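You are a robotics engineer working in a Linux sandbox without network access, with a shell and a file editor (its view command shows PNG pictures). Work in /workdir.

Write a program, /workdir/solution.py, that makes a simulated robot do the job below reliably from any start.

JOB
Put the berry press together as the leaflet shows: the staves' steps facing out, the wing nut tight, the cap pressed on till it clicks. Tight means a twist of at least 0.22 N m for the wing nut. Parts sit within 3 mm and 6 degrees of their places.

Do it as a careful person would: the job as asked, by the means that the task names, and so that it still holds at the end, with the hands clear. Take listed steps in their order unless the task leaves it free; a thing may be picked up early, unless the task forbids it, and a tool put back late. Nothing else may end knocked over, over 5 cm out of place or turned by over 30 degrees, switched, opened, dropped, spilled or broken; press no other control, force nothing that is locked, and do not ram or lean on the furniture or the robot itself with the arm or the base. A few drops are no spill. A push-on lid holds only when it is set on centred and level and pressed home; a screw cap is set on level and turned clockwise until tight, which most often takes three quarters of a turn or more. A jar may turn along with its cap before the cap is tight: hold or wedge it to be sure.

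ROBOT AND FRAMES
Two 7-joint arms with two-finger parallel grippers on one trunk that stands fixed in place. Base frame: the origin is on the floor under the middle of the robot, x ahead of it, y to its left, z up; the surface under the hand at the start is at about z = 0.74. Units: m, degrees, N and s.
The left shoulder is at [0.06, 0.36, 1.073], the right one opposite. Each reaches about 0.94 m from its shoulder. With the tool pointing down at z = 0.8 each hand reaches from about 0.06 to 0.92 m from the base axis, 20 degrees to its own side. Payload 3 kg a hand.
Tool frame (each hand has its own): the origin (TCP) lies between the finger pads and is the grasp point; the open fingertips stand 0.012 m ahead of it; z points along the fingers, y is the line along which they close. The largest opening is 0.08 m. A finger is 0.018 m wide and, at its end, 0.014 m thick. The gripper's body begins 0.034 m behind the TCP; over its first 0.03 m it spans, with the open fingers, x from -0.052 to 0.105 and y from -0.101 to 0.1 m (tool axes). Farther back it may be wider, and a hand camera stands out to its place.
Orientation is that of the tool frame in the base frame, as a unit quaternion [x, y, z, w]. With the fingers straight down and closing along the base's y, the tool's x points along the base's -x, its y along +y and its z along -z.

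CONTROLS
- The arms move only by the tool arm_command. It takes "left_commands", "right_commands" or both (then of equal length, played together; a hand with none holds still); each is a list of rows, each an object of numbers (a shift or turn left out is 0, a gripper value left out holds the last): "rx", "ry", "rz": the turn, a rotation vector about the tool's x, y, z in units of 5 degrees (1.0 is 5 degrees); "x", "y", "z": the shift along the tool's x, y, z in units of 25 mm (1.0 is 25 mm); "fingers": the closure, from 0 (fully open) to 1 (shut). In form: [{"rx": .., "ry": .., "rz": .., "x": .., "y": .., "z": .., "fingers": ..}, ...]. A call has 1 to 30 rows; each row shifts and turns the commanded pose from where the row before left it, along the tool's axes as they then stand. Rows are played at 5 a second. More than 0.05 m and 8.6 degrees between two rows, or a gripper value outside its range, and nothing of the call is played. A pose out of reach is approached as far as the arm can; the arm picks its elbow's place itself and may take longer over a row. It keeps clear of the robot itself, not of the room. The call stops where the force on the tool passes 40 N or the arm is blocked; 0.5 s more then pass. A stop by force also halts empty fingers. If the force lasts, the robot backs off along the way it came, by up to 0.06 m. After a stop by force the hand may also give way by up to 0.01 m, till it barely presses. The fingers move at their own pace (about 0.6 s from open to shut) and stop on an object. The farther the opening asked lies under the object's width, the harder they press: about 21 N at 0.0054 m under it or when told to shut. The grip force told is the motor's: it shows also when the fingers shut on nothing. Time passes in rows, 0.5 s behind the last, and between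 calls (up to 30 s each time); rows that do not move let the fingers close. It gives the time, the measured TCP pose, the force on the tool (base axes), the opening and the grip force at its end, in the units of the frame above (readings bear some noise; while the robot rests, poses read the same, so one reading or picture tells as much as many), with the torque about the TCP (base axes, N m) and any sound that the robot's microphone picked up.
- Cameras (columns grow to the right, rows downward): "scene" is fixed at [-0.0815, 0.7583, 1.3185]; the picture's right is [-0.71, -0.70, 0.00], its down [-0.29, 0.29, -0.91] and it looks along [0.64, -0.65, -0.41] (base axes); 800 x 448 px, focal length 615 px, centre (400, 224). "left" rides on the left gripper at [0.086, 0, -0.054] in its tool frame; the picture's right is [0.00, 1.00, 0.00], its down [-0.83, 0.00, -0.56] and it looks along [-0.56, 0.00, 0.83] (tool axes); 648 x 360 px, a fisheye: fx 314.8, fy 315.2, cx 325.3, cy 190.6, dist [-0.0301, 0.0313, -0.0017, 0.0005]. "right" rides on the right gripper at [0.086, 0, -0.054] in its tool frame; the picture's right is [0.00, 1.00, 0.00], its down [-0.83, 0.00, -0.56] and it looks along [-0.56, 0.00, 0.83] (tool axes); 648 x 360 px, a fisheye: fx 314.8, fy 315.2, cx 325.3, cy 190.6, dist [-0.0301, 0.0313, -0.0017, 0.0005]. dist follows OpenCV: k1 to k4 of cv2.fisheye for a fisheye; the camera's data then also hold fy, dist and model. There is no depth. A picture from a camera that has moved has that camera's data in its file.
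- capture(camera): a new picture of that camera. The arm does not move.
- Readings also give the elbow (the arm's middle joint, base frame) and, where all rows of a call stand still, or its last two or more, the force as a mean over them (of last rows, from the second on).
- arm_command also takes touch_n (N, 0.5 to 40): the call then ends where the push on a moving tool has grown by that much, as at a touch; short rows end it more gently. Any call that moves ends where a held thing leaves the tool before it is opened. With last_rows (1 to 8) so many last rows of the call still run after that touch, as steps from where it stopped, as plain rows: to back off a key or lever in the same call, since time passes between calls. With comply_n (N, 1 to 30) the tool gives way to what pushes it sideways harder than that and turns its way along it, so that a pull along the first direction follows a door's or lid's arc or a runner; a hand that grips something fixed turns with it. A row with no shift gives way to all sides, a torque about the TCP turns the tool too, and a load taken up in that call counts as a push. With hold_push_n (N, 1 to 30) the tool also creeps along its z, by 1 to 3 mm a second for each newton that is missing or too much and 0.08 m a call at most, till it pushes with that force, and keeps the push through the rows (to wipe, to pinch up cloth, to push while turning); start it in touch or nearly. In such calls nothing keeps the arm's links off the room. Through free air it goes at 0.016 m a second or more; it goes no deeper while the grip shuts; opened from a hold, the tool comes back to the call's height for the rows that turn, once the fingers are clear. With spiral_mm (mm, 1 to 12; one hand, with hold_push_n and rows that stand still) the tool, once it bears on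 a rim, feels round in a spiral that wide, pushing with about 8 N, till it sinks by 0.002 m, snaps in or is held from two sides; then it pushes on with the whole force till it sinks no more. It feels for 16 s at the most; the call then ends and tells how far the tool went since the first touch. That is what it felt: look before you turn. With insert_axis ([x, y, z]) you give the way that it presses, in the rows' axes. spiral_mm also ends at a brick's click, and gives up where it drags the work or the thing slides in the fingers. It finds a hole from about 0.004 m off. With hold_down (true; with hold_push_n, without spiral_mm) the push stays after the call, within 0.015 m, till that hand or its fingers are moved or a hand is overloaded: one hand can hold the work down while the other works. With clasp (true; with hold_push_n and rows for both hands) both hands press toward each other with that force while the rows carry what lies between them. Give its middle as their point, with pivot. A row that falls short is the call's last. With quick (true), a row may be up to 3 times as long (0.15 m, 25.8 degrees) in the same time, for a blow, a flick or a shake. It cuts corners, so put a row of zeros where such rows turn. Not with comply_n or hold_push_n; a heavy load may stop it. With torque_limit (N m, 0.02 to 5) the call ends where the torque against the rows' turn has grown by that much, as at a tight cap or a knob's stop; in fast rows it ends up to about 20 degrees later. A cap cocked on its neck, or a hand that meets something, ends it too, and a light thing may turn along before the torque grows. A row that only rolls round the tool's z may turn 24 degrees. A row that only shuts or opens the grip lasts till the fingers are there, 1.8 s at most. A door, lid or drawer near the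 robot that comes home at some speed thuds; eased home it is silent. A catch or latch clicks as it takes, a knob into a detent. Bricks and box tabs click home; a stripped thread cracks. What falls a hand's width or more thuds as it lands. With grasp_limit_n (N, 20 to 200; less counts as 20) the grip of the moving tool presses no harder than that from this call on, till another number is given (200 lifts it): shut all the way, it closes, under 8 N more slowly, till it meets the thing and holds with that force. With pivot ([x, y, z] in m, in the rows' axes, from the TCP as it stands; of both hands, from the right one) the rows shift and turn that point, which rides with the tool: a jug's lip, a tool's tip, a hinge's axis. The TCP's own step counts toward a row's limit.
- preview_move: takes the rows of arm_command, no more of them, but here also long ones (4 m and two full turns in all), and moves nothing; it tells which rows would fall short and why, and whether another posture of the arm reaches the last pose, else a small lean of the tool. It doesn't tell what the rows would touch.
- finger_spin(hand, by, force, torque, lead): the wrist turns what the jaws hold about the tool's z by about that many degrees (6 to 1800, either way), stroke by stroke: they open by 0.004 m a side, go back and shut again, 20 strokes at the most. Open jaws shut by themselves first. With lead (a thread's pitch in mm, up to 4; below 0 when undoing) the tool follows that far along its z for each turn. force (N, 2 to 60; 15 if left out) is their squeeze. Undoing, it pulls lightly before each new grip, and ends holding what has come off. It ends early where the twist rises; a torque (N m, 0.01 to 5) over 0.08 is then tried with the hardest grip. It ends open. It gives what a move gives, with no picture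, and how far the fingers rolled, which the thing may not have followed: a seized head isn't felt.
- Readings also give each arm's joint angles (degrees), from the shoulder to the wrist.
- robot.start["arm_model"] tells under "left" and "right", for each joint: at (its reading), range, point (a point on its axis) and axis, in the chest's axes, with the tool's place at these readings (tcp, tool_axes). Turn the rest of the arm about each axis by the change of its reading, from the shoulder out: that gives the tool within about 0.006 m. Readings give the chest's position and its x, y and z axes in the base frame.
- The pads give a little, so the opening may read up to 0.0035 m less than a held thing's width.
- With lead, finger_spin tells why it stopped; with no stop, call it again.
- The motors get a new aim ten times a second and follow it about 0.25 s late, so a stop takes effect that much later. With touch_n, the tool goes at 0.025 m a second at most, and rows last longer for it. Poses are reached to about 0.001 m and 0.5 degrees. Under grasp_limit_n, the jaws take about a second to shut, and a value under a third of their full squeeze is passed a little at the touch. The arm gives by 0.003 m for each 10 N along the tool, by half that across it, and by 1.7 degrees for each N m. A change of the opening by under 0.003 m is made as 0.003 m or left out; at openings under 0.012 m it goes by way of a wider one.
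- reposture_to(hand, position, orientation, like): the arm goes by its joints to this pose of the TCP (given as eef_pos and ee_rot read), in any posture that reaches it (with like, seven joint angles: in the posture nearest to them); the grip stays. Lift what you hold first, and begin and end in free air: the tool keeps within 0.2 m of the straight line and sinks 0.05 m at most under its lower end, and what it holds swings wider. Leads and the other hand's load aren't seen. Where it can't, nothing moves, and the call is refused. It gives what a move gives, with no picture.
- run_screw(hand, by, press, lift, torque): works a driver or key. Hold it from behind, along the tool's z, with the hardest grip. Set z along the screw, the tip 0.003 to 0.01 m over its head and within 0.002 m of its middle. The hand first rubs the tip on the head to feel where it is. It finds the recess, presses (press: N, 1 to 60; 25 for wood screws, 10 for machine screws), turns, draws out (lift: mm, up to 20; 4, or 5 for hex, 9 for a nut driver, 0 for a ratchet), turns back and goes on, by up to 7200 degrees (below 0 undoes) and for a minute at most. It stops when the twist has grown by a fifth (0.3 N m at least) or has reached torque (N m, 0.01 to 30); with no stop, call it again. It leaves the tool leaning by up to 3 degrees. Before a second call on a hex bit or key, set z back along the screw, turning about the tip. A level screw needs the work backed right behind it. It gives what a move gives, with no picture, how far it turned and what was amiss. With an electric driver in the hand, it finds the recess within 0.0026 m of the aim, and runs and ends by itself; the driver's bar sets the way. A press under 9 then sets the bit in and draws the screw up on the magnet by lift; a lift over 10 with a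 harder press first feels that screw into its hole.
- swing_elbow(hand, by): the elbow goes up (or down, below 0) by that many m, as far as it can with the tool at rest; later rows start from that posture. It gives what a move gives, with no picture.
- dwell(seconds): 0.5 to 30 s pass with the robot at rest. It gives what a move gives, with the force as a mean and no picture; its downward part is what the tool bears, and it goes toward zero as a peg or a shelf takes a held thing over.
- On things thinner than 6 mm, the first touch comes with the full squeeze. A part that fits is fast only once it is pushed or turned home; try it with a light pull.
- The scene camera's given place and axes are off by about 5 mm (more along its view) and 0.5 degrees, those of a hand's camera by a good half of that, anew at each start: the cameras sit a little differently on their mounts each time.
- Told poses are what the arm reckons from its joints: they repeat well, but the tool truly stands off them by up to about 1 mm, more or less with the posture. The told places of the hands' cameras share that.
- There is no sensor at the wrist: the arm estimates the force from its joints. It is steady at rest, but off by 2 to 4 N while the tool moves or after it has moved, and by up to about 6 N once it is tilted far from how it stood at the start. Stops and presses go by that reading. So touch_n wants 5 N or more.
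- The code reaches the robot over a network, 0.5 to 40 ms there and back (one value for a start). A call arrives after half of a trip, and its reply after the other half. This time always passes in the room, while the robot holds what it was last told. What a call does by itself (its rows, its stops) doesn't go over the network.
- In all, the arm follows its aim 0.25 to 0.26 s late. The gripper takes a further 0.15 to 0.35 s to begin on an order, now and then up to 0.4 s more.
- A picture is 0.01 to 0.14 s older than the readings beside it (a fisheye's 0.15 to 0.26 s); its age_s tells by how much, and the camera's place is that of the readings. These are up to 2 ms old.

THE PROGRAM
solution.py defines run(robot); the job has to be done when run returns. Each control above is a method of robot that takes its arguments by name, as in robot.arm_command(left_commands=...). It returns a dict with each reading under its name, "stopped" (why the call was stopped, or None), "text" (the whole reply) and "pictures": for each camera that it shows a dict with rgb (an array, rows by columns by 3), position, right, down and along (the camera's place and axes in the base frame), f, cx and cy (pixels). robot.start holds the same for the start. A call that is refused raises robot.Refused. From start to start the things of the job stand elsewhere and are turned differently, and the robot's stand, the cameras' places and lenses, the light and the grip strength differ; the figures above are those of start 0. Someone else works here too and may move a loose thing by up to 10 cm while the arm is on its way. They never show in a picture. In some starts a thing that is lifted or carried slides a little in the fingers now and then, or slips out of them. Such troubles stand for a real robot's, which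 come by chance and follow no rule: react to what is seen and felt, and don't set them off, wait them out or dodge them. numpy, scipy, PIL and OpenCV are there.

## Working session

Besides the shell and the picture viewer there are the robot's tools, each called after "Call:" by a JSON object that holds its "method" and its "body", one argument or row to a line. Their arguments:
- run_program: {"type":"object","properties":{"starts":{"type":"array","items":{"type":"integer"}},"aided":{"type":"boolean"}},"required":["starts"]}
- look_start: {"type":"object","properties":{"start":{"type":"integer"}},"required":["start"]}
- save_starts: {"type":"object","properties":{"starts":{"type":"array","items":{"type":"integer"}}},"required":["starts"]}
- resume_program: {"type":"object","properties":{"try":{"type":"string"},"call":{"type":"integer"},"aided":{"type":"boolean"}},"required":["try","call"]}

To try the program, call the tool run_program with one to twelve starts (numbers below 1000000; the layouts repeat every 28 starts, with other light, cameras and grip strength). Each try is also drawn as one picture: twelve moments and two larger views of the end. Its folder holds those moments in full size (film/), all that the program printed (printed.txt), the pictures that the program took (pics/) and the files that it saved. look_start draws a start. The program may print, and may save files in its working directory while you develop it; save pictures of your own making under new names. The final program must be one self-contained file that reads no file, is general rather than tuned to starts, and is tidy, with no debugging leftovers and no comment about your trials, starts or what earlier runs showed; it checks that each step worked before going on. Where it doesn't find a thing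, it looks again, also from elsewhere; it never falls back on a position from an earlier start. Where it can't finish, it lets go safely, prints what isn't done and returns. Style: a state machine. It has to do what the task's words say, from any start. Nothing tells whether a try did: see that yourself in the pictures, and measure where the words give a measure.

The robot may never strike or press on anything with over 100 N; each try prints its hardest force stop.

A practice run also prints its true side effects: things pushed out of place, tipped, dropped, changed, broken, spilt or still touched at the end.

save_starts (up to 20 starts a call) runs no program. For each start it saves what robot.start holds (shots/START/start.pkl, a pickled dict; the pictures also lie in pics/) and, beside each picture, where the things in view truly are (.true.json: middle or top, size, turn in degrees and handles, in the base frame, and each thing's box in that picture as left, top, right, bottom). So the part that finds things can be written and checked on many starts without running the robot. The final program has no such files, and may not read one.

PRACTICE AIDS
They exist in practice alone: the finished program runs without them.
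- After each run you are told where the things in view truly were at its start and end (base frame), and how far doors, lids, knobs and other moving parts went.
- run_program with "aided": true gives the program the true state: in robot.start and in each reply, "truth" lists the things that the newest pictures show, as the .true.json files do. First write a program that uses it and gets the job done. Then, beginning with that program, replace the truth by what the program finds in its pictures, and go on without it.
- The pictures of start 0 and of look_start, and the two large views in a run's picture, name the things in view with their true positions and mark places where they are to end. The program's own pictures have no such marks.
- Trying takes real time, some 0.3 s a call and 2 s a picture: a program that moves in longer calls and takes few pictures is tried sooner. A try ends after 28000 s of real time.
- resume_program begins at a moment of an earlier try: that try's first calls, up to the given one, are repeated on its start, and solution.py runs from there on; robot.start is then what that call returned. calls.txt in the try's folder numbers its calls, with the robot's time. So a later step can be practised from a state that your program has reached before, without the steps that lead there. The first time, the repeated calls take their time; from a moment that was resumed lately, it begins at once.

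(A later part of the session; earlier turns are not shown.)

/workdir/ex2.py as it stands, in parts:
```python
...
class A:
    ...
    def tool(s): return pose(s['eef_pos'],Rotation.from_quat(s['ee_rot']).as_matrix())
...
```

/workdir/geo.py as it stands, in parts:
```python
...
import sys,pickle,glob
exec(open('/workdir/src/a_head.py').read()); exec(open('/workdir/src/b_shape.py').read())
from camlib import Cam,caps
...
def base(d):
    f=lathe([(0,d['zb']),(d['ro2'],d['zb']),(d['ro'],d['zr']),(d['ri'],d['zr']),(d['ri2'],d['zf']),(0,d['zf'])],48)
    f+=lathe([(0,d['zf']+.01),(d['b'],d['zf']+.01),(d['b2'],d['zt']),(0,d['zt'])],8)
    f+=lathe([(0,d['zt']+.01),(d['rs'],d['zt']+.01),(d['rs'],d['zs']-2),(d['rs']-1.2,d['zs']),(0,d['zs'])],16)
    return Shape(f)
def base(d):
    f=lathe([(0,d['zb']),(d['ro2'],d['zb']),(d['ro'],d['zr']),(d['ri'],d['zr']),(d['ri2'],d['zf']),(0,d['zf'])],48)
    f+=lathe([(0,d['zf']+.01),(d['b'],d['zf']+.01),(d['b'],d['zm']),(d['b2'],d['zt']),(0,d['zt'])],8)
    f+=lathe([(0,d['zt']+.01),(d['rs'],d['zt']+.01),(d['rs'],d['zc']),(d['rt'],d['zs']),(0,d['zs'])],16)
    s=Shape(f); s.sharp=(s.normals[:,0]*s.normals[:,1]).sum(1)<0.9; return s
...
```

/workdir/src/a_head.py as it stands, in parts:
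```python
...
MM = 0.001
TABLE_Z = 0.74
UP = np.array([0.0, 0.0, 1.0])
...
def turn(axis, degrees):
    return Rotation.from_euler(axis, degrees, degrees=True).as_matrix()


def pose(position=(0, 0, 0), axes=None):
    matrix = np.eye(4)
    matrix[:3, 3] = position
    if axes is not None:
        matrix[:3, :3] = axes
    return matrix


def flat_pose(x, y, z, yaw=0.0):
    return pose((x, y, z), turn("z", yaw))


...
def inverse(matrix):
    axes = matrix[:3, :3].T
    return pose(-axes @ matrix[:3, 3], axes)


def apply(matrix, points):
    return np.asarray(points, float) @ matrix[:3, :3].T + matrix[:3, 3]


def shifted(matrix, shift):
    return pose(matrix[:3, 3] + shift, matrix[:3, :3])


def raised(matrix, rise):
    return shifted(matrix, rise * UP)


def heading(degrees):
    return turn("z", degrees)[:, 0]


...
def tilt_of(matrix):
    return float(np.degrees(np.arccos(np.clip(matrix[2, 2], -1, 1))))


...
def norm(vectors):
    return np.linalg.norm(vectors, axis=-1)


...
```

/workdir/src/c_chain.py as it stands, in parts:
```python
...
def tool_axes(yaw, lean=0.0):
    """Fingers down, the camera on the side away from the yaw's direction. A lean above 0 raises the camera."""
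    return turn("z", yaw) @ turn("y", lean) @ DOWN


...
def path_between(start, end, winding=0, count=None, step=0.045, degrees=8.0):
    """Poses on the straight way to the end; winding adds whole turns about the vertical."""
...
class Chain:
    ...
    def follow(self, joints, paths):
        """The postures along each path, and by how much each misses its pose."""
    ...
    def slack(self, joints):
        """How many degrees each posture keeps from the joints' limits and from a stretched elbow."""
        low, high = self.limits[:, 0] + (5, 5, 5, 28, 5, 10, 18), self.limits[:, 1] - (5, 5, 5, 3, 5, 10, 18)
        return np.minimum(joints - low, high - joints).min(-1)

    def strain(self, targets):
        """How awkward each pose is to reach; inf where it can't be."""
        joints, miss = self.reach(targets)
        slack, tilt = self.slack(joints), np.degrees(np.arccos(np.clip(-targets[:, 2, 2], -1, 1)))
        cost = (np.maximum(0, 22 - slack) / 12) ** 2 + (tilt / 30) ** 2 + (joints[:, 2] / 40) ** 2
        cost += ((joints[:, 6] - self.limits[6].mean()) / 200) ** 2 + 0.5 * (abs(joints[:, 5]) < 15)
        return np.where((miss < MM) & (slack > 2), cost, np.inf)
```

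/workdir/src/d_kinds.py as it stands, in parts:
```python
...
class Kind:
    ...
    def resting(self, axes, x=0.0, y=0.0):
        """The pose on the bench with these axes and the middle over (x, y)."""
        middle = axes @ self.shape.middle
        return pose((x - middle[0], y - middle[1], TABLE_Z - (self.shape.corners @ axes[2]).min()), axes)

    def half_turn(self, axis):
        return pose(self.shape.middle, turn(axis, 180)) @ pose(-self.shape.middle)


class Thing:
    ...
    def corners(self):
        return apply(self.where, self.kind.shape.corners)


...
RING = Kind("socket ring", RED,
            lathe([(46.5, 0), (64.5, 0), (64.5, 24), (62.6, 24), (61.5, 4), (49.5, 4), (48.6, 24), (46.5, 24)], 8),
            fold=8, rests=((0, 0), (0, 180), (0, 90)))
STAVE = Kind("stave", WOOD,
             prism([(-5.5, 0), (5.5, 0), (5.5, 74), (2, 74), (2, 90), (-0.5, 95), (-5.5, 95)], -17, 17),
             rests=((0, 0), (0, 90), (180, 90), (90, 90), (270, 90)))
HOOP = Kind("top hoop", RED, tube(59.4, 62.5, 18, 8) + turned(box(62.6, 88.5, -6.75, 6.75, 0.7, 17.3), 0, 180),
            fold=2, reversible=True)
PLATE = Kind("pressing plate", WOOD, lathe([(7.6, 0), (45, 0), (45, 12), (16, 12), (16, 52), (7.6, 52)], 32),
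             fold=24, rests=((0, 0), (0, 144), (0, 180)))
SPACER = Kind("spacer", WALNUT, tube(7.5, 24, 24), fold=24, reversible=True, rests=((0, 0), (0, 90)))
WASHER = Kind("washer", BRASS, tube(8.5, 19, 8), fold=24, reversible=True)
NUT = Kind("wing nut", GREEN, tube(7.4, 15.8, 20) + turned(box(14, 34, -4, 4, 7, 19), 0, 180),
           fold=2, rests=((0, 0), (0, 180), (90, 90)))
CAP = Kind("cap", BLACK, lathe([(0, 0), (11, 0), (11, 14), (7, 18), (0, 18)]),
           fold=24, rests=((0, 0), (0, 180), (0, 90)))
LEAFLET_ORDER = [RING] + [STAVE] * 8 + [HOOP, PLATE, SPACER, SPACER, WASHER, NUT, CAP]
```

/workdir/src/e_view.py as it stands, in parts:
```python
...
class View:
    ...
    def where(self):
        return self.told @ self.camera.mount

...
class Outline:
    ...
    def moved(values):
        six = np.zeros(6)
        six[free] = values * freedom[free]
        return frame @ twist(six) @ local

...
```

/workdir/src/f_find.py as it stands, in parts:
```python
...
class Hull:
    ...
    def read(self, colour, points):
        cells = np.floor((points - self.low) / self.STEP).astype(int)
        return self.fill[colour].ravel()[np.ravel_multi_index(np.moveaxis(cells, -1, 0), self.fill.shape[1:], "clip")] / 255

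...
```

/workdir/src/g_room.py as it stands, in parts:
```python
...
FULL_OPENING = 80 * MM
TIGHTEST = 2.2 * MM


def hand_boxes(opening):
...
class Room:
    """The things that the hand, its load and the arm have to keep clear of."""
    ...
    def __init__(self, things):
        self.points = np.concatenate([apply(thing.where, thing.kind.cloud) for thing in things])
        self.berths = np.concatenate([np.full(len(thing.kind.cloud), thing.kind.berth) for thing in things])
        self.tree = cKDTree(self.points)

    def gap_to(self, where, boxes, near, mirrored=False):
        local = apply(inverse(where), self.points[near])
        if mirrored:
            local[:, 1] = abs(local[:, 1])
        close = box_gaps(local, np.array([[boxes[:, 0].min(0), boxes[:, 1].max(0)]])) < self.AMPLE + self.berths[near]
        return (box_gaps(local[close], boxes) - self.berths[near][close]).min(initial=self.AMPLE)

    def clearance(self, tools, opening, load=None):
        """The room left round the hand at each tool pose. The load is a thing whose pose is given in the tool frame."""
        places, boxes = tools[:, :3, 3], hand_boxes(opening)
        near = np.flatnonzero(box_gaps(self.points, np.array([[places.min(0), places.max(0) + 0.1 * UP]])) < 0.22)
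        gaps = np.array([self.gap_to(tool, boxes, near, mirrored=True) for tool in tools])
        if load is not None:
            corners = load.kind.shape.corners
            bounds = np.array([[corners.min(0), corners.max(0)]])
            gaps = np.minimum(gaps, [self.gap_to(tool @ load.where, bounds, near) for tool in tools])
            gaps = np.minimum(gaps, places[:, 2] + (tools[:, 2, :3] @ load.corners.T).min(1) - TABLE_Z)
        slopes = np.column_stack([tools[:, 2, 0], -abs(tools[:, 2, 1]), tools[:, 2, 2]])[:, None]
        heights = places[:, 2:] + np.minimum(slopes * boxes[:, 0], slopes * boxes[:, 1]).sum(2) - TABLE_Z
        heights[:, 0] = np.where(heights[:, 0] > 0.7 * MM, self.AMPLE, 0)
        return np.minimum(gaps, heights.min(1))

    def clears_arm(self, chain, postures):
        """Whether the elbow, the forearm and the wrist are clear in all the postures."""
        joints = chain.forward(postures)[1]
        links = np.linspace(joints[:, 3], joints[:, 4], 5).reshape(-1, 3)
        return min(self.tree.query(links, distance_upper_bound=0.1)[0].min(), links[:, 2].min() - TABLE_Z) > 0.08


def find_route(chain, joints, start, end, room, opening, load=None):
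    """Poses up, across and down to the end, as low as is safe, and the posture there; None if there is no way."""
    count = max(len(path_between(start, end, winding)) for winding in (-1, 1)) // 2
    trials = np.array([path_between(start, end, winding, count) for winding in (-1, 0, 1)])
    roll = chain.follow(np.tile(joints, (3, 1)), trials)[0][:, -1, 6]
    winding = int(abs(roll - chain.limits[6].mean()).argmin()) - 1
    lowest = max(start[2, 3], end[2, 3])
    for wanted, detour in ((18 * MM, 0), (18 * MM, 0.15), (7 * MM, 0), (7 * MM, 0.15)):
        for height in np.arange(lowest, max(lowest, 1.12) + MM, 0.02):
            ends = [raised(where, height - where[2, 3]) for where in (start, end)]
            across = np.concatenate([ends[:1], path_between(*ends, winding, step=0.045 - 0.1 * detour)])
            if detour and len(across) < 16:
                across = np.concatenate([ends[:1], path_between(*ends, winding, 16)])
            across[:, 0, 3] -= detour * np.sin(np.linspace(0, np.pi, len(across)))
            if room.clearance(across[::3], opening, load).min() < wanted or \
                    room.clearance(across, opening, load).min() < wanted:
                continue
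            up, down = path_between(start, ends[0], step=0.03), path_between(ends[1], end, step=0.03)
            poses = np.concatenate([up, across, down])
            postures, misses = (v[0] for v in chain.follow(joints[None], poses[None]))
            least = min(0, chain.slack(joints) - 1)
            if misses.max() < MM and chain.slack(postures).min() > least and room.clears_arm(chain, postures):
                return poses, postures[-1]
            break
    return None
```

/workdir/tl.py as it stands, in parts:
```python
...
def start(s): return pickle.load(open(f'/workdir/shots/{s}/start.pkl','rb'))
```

```bash
cd /workdir; grep -h "pressing plate" runs/0*/printed.txt | awk '{print $(NF-3),$(NF-2)}' | sort | uniq -c | sort -rn | head -8
python - <<'E'
import re
p='src/g_room.py'; s=open(p).read()
s=s.replace('''TIGHTEST = 2.2 * MM
''','''TIGHTEST = 2.2 * MM
OVER_LOOSE = TABLE_Z + STAVE.shape.corners[:, 2].max()
''')
s=s.replace('''        self.points = np.concatenate([apply(thing.where, thing.kind.cloud) for thing in things])
        self.berths = np.concatenate([np.full(len(thing.kind.cloud), thing.kind.berth) for thing in things])
''','''        self.points = np.concatenate([np.empty((0, 3)), *(apply(thing.where, thing.kind.cloud) for thing in things)])
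        self.berths = np.repeat([thing.kind.berth for thing in things], [len(thing.kind.cloud) for thing in things])
''') if False else s.replace('''        self.points = np.concatenate([apply(thing.where, thing.kind.cloud) for thing in things])
        self.berths = np.concatenate([np.full(len(thing.kind.cloud), thing.kind.berth) for thing in things])
''','''        self.points = np.concatenate([np.empty((0, 3)), *(apply(thing.where, thing.kind.cloud) for thing in things)])
        self.berths = np.array([thing.kind.berth for thing in things for _ in thing.kind.cloud])
''')
s=s.replace("def clearance(self, tools, opening, load=None):","def clearance(self, tools, opening, load=None, floor=TABLE_Z):")
s=s.replace(".min(1) - TABLE_Z)\n        slopes",".min(1) - floor)\n        slopes")
s=s.replace(".sum(2) - TABLE_Z\n        heights[:, 0] = np.where(heights[:, 0] > 0.7 * MM, self.AMPLE, 0)\n",".sum(2) - floor\n        if floor == TABLE_Z:\n            heights[:, 0] = np.where(heights[:, 0] > 0.7 * MM, self.AMPLE, 0)\n")
s=s[:s.index("def find_route")]+'''def column(tool, rises):
    return np.array([raised(tool, rise) for rise in rises])


def arcs(start, end, winding):
    """Ways from one pose to another, the plainest first: bowed upward, drawn toward the robot, with the tool righted."""
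    line = np.concatenate([start[None], path_between(start, end, winding)])
    yield line
    line = np.concatenate([start[None], path_between(start, end, winding, int(1.5 * len(line)) + 8)])
    swell = np.sin(np.linspace(0, np.pi, len(line)))[:, None]
    righting = np.cross(line[:, :3, 2], -UP)
    for back, right, rise in itertools.product((0, 0.1, 0.2), (0, 1), (0, 0.04, 0.08, 0.14)):
        if norm(righting).max() > 0.3 or not right:
            way = line.copy()
            way[:, :3, 3] += swell * (-back, 0, 0) + swell * (2 - swell) * rise * UP
            way[:, :3, :3] = Rotation.from_rotvec(right * swell * righting).as_matrix() @ line[:, :3, :3]
            yield way


def find_route(chain, joints, start, end, room, opening, load=None):
    """Poses up and across to a clear place over the end, and the posture at the end itself; None if there is no way.

    The way across stays over the tallest of the loose parts, since these may have been moved.
    """
    count = max(len(path_between(start, end, winding)) for winding in (-1, 1)) // 2
    trials = np.array([path_between(start, end, winding, count) for winding in (-1, 0, 1)])
    roll = chain.follow(np.tile(joints, (3, 1)), trials)[0][:, -1, 6]
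    winding = int(abs(roll - chain.limits[6].mean()).argmin()) - 1
    columns = [column(where, np.arange(0, 0.25, 0.008)) for where in (start, end)]
    gaps = [room.clearance(poses, opening, load, OVER_LOOSE) for poses in columns]
    for wanted in (18 * MM, 7 * MM):
        first, last = (poses[np.argmax(gap >= wanted + 2 * MM)] for poses, gap in zip(columns, gaps))
        up, down = path_between(start, first, step=0.03), path_between(last, end, step=0.03)
        for across in arcs(first, last, winding):
            if any(room.clearance(poses, opening, load, OVER_LOOSE).min() < wanted for poses in (across[::3], across)):
                continue
            postures, misses = (v[0] for v in chain.follow(joints[None], np.concatenate([up, across, down])[None]))
            least = min(0, chain.slack(joints) - 1)
            if misses.max() < MM and chain.slack(postures).min() > least and room.clears_arm(chain, postures):
                return np.concatenate([up, across]), postures[-1]
    return None
'''
open(p,'w').write(s)

p='src/c_chain.py'; s=open(p).read()
s=s.replace("+ (tilt / 30) ** 2 + (joints","+ tilt / 30 + (tilt / 40) ** 2 + (joints")
s=s.replace("        return np.where((miss < MM) & (slack > 2), cost, np.inf)","        own_side = targets[:, 1, 3] * np.sign(self.shoulder[1]) > -0.2\n        return np.where((miss < MM) & (slack > 2) & own_side, cost, np.inf)")
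open(p,'w').write(s)

p='src/d_kinds.py'; s=open(p).read()
s=s.replace("(0, 144)","(0, 126)")
open(p,'w').write(s)
E
cat > src/h_plan.py <<'E'

# ---------------------------------------------------------------- grips, and where each part belongs

LEANS = (0, -12, 12, -24, 24, -35, 35, -45, 45)
ALL_ROUND = range(-180, 180, 10)


class Grip:
    """A way to hold a part: the tool's pose in the part's frame, and the width between the pads."""

    def __init__(self, tool, width, cost):
        self.tool, self.width, self.cost = tool, width, cost
        self.opening = min(width + 18 * MM, FULL_OPENING)


def grips(point, width, yaws=(0,), leans=LEANS, cost=0.0):
    return [Grip(pose(np.array(point) * MM, tool_axes(yaw, lean)), width * MM, cost) for yaw in yaws for lean in leans]


# The grips from all round are for parts that have fallen over.
GRIPS = {
    RING: [grip for yaw in (90, 270) for lean in (*LEANS, -40, 40, -50, 50)
           for grip in grips(heading(yaw) * np.sign(lean) * 2 + (55.5, 0, 21.5), 18, [yaw], [lean])]
    + grips((55.5, 0, 4), 18, (90, 270), (-130, 130, 180), 2.0),
    STAVE: grips((-1.75, 0, 92), 34, (0, 180)) + grips((-1.75, 0, 98), 34, (0, 180), cost=1.0)
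    + grips((-1.75, 0, 92), 7.5, (90, 270), cost=0.7) + grips((-1.75, 0, 98), 7.5, (90, 270), cost=1.7)
    + grips((0, 0, 62), 34, (0, 180), ALL_ROUND, 1.0) + grips((0, 0, 62), 11, (90, 270), ALL_ROUND, 1.0)
    + grips((0, 0, 15), 34, (0, 180), ALL_ROUND, 2.0) + grips((-1.75, 0, 84), 34, (0, 180), ALL_ROUND, 2.0),
    HOOP: grips((77, 0, 13), 13.5, (0, 180))
    + [grip for wall in (45, 90, 135) for grip in grips(heading(wall) * 61 + 13 * UP, 3, (wall + 90, wall - 90), cost=2.0)],
    PLATE: grips((0, 0, 54), 32) + grips((0, 0, 42), 32, leans=ALL_ROUND, cost=2.0),
    SPACER: grips((0, 0, 25), 48) + grips((0, 0, 13), 48, leans=ALL_ROUND, cost=2.0),
    WASHER: grips((0, 0, 13), 38, leans=[0]) + grips((0, 0, 5), 38, cost=0.5),
    NUT: grips((0, 0, 16), 31.6) + grips((0, 0, 16), 31.6, (-30, 30), cost=1.5)
    + grips((0, 0, 13), 68, [90], ALL_ROUND, 2.0) + grips((0, 0, 10), 31.6, leans=ALL_ROUND, cost=2.5),
    CAP: grips((0, 0, 14), 22) + grips((0, 0, 8), 22, leans=ALL_ROUND, cost=2.0)}

# Heights over the bench (mm): where a part ends, the top of what it goes onto, and how far it may slide down by itself.
SPINDLE_TOP = 182.4
SEATS = {RING: (35, 43, 4.5), STAVE: (39, 59, 14.5), HOOP: (112, 134, 3), PLATE: (43, SPINDLE_TOP, 57),
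         SPACER: (95, SPINDLE_TOP, 34), WASHER: (143, SPINDLE_TOP, 4), NUT: (162, SPINDLE_TOP, 1.5),
         CAP: (175, SPINDLE_TOP, 1)}

# From how many degrees off a way to rest a part surely settles into it.
SETTLES = {RING: 70, STAVE: 0, HOOP: 45, PLATE: 50, SPACER: 30, WASHER: 45, NUT: 30, CAP: 20}


def same_poses(kind):
    """The turns that leave a part as it is."""
    spins = [flat_pose(0, 0, 0, 360 * k / kind.fold) for k in range(kind.fold)]
    return np.array(spins + [kind.half_turn("x") @ spin for spin in spins if kind.reversible])


class Goal:
    """Poses that a part may be put at, each at a cost. It is lined up at hover over one, and let go between the drops."""

    def __init__(self, poses, costs, hover, drops, on_press):
        self.poses, self.costs = np.array(poses), np.array(costs, float)
        self.hover, self.drops, self.on_press = hover, drops, on_press


def seat_goal(kind, base, seated):
    height, entry, drop = np.array(SEATS[kind]) * MM
    if kind is STAVE:
        sockets = [seated[0].where @ flat_pose(0, 0, 0, yaw) @ pose((55.5 * MM, 0, 4 * MM)) for yaw in range(0, 360, 45)]
        poses = [socket for socket in sockets
                 if all(norm(thing.where[:3, 3] - socket[:3, 3]) > 0.02 for thing in seated[1:])]
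    else:
        height += sum(thing.kind is kind for thing in seated) * kind.shape.corners[:, 2].max()
        yaws = np.arange(0, 360, 15 if kind is NUT else 360 / kind.fold) + (90 if kind is HOOP else 0)
        poses = [base.where @ flat_pose(0, 0, height, yaw) for yaw in yaws]
    return Goal(poses, [0] * len(poses), entry + 7 * MM - height, (min(drop, 1.5 * MM), drop), True)


def built_press(base):
    """Every part at its place, in the leaflet's order."""
    seated = []
    for kind in LEAFLET_ORDER:
        seated.append(Thing(kind, seat_goal(kind, base, seated).poses[0]))
    return seated


def ways_to_set_down(kind):
    """Orientations to let a part go in, each with a cost that grows with how far from upright it comes to rest."""
    for tilt, spin in [(0, 0), *itertools.product(range(10, 181, 10), range(0, 360, 90))]:
        axes = turn("y", tilt) @ turn("z", spin)
        for rest in kind.rests:
            fall = min(np.degrees(np.arccos(np.clip(axes[2] @ twin[:3, :3].T @ rest[2], -1, 1))) for twin in same_poses(kind))
            if fall < SETTLES[kind] + 5:
                yield axes, tilt_of(rest) / 8 + fall / 15
                break


def bench_goal(kind, near, base, room):
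    """Free places on the bench, well within reach, from which a part can be taken with a better grip."""
    spots = apply(base.where, [(x, y, 0.02) for x in np.arange(-0.3, -0.04, 0.025) for y in np.arange(-0.5, 0.51, 0.025)])
    free = room.tree.query(spots)[0] - kind.shape.radius
    merit = 6 * np.minimum(free, 0.1) - 0.5 * norm(spots - near) - 2 * abs(spots[:, 0] - 0.53) - 9 * (free < 0.02)
    ways, poses, costs = list(ways_to_set_down(kind)), [], []
    for _ in range(3):
        spot = spots[merit.argmax()]
        merit -= norm(spots - spot) < 0.12
        for (axes, cost), yaw in itertools.product(ways, range(0, 360, 30)):
            poses.append(kind.resting(turn("z", yaw) @ axes, *spot[:2]))
            costs.append(cost)
    return Goal(poses, costs, 15 * MM, (MM, MM if kind is STAVE else 6 * MM), False)


# ---------------------------------------------------------------- choosing a grip and a goal

def cheapest(costs, extra):
    """The least of cost + extra(index), and its index. The extra is worked out only where it can matter."""
    best = (np.inf, None)
    for k in np.argsort(costs):
        if costs[k] >= best[0]:
            break
        best = min(best, (costs[k] + extra(k), k), key=lambda pair: pair[0])
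    return best


def crowding(gap, tightest=TIGHTEST):
    return 3 * np.exp((TIGHTEST - gap) / (3 * MM)) if gap >= tightest else np.inf


def pointing_down(tools):
    return (tools[..., 2, 2] < -0.45) & (abs(tools[..., 2, 1]) < 0.6)


def pick_crowding(room, tool, opening, tightest=TIGHTEST):
    cost = crowding(room.clearance(tool[None], opening)[0], tightest)
    if cost < np.inf:
        above = room.clearance(column(tool, np.arange(0.015, 0.16, 0.02)), opening).min()
        cost = max(cost, crowding(above, tightest))
    return cost


def release_rise(room, tool, opening, goal, tightest=TIGHTEST):
    """How far over its goal a part has to be let go for the hand to stay clear, and the cost of that."""
    least, most = goal.drops
    if room.clearance(raised(tool, most)[None], opening)[0] < tightest:
        return most, np.inf
    rises = np.unique(np.maximum(most - np.array([0, 1.5, 3, 4.5, 6, 9, 13, 20, 30]) * MM, least))[::-1]
    above = room.clearance(column(tool, most + np.arange(0.008, 0.16, 0.018)), opening).min()
    gaps = np.minimum.accumulate(np.minimum(above, room.clearance(column(tool, rises), opening)))
    costs = [crowding(gap, tightest) + (rise - least) / max(most, 10 * MM) for gap, rise in zip(gaps, rises)]
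    return rises[np.argmin(costs)], min(costs)


def best_place(arm, room, grip, goal):
    """The cost and the index of the best of the goal's poses for a part in this grip."""
    tools, costs = goal.poses @ grip.tool, np.full(len(goal.poses), np.inf)
    possible = pointing_down(tools) & (Room([]).clearance(raised(tools, goal.drops[1]), grip.opening) > TIGHTEST)
    if possible.any():
        ends = np.concatenate([tools[possible], raised(tools[possible], max(goal.hover, 0.1) + 0.02)])
        costs[possible] = arm.chain.strain(ends).reshape(2, -1).max(0) + goal.costs[possible]
    return cheapest(costs, lambda k: release_rise(room, tools[k], grip.opening, goal)[1])


def ways_to_pick(arms, thing, room, worth):
    """Costs, arms, grips and the tool's poses for taking a thing, the likeliest first, while they cost under worth()."""
    twins, trials = thing.where @ same_poses(thing.kind), []
    wanted = twins @ np.array([grip.tool for grip in GRIPS[thing.kind]])[:, None]
    tips = abs(wanted[..., 2, :3]) @ (9 * MM, 40 * MM, 12 * MM)
    lifts = np.maximum(0, TABLE_Z + 1.7 * MM + tips - wanted[..., 2, 3])
    picks, possible = raised(wanted, lifts), pointing_down(wanted) & (lifts < 12 * MM)
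    for arm in arms if possible.any() else ():
        strains = np.full(possible.shape, np.inf)
        strains[possible] = arm.chain.strain(picks[possible])
        trials += [(strain + grip.cost, arm, grip, tools) for strain, grip, tools in zip(strains, GRIPS[thing.kind], picks)]
    for costs, arm, grip, tools in sorted(trials, key=lambda trial: trial[0].min()):
        if costs.min() >= worth():
            break
        cost, twin = cheapest(costs, lambda k: pick_crowding(room, tools[k], grip.opening))
        if twin is not None:
            yield cost, arm, Grip(inverse(twins[twin]) @ tools[twin], grip.width, grip.cost), tools[twin]


def hardness(arms, thing, everything):
    """The cost of the easiest way to take a thing."""
    costs = [np.inf]
    for cost, *_ in ways_to_pick(arms, thing, Room(everything), lambda: min(costs)):
        costs.append(cost)
    return min(costs)


class Trip:
    """One part's way: the arm, its grip, the tool's pose to pick it, the goal and the pose chosen there."""

    def __init__(self, cost, thing, arm, grip, pick, goal, target):
        self.cost, self.thing, self.arm, self.grip = cost, thing, arm, grip
        self.pick, self.goal, self.target = pick, goal, target

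    @property
    def load(self):
        return Thing(self.thing.kind, inverse(self.grip.tool))

    @property
    def over_target(self):
        return raised(self.target @ self.grip.tool, self.goal.hover)


def trips(arms, thing, goal, everything, count=4):
    """The best few ways to take a thing to a goal."""
    without, found = Room([other for other in everything if other is not thing]), []
    for cost, arm, grip, pick in ways_to_pick(arms, thing, Room(everything),
                                              lambda: found[count - 1].cost if len(found) >= count else np.inf):
        place_cost, target = best_place(arm, without, grip, goal)
        if target is not None:
            found.append(Trip(cost + place_cost, thing, arm, grip, pick, goal, goal.poses[target]))
            found.sort(key=lambda trip: trip.cost)
    return found
E
python - <<'E'
p='/workdir/src/a_head.py'; s=open(p).read()
s=s.replace('''def raised(matrix, rise):
    return shifted(matrix, rise * UP)
''','''def raised(matrices, rise):
    matrices = matrices.copy()
    matrices[..., 2, 3] += rise
    return matrices
''')
open(p,'w').write(s)
p='/workdir/src/g_room.py'; s=open(p).read()
s=s.replace('''        gaps = np.array([self.gap_to(tool, boxes, near, mirrored=True) for tool in tools])
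''','''        gaps = np.array([self.gap_to(tool, boxes, near, mirrored=True) for tool in tools] if len(near) else self.AMPLE)
''')
s=s.replace("self.berths = np.array([thing.kind.berth for thing in things for _ in thing.kind.cloud])","self.berths = np.concatenate([[], *(np.full(len(thing.kind.cloud), thing.kind.berth) for thing in things)])")
open(p,'w').write(s)
E
```

```text
      4 -90.0 0
      1 [0.74, 0.758]}],
      1 0, 'foot_top_z':
```

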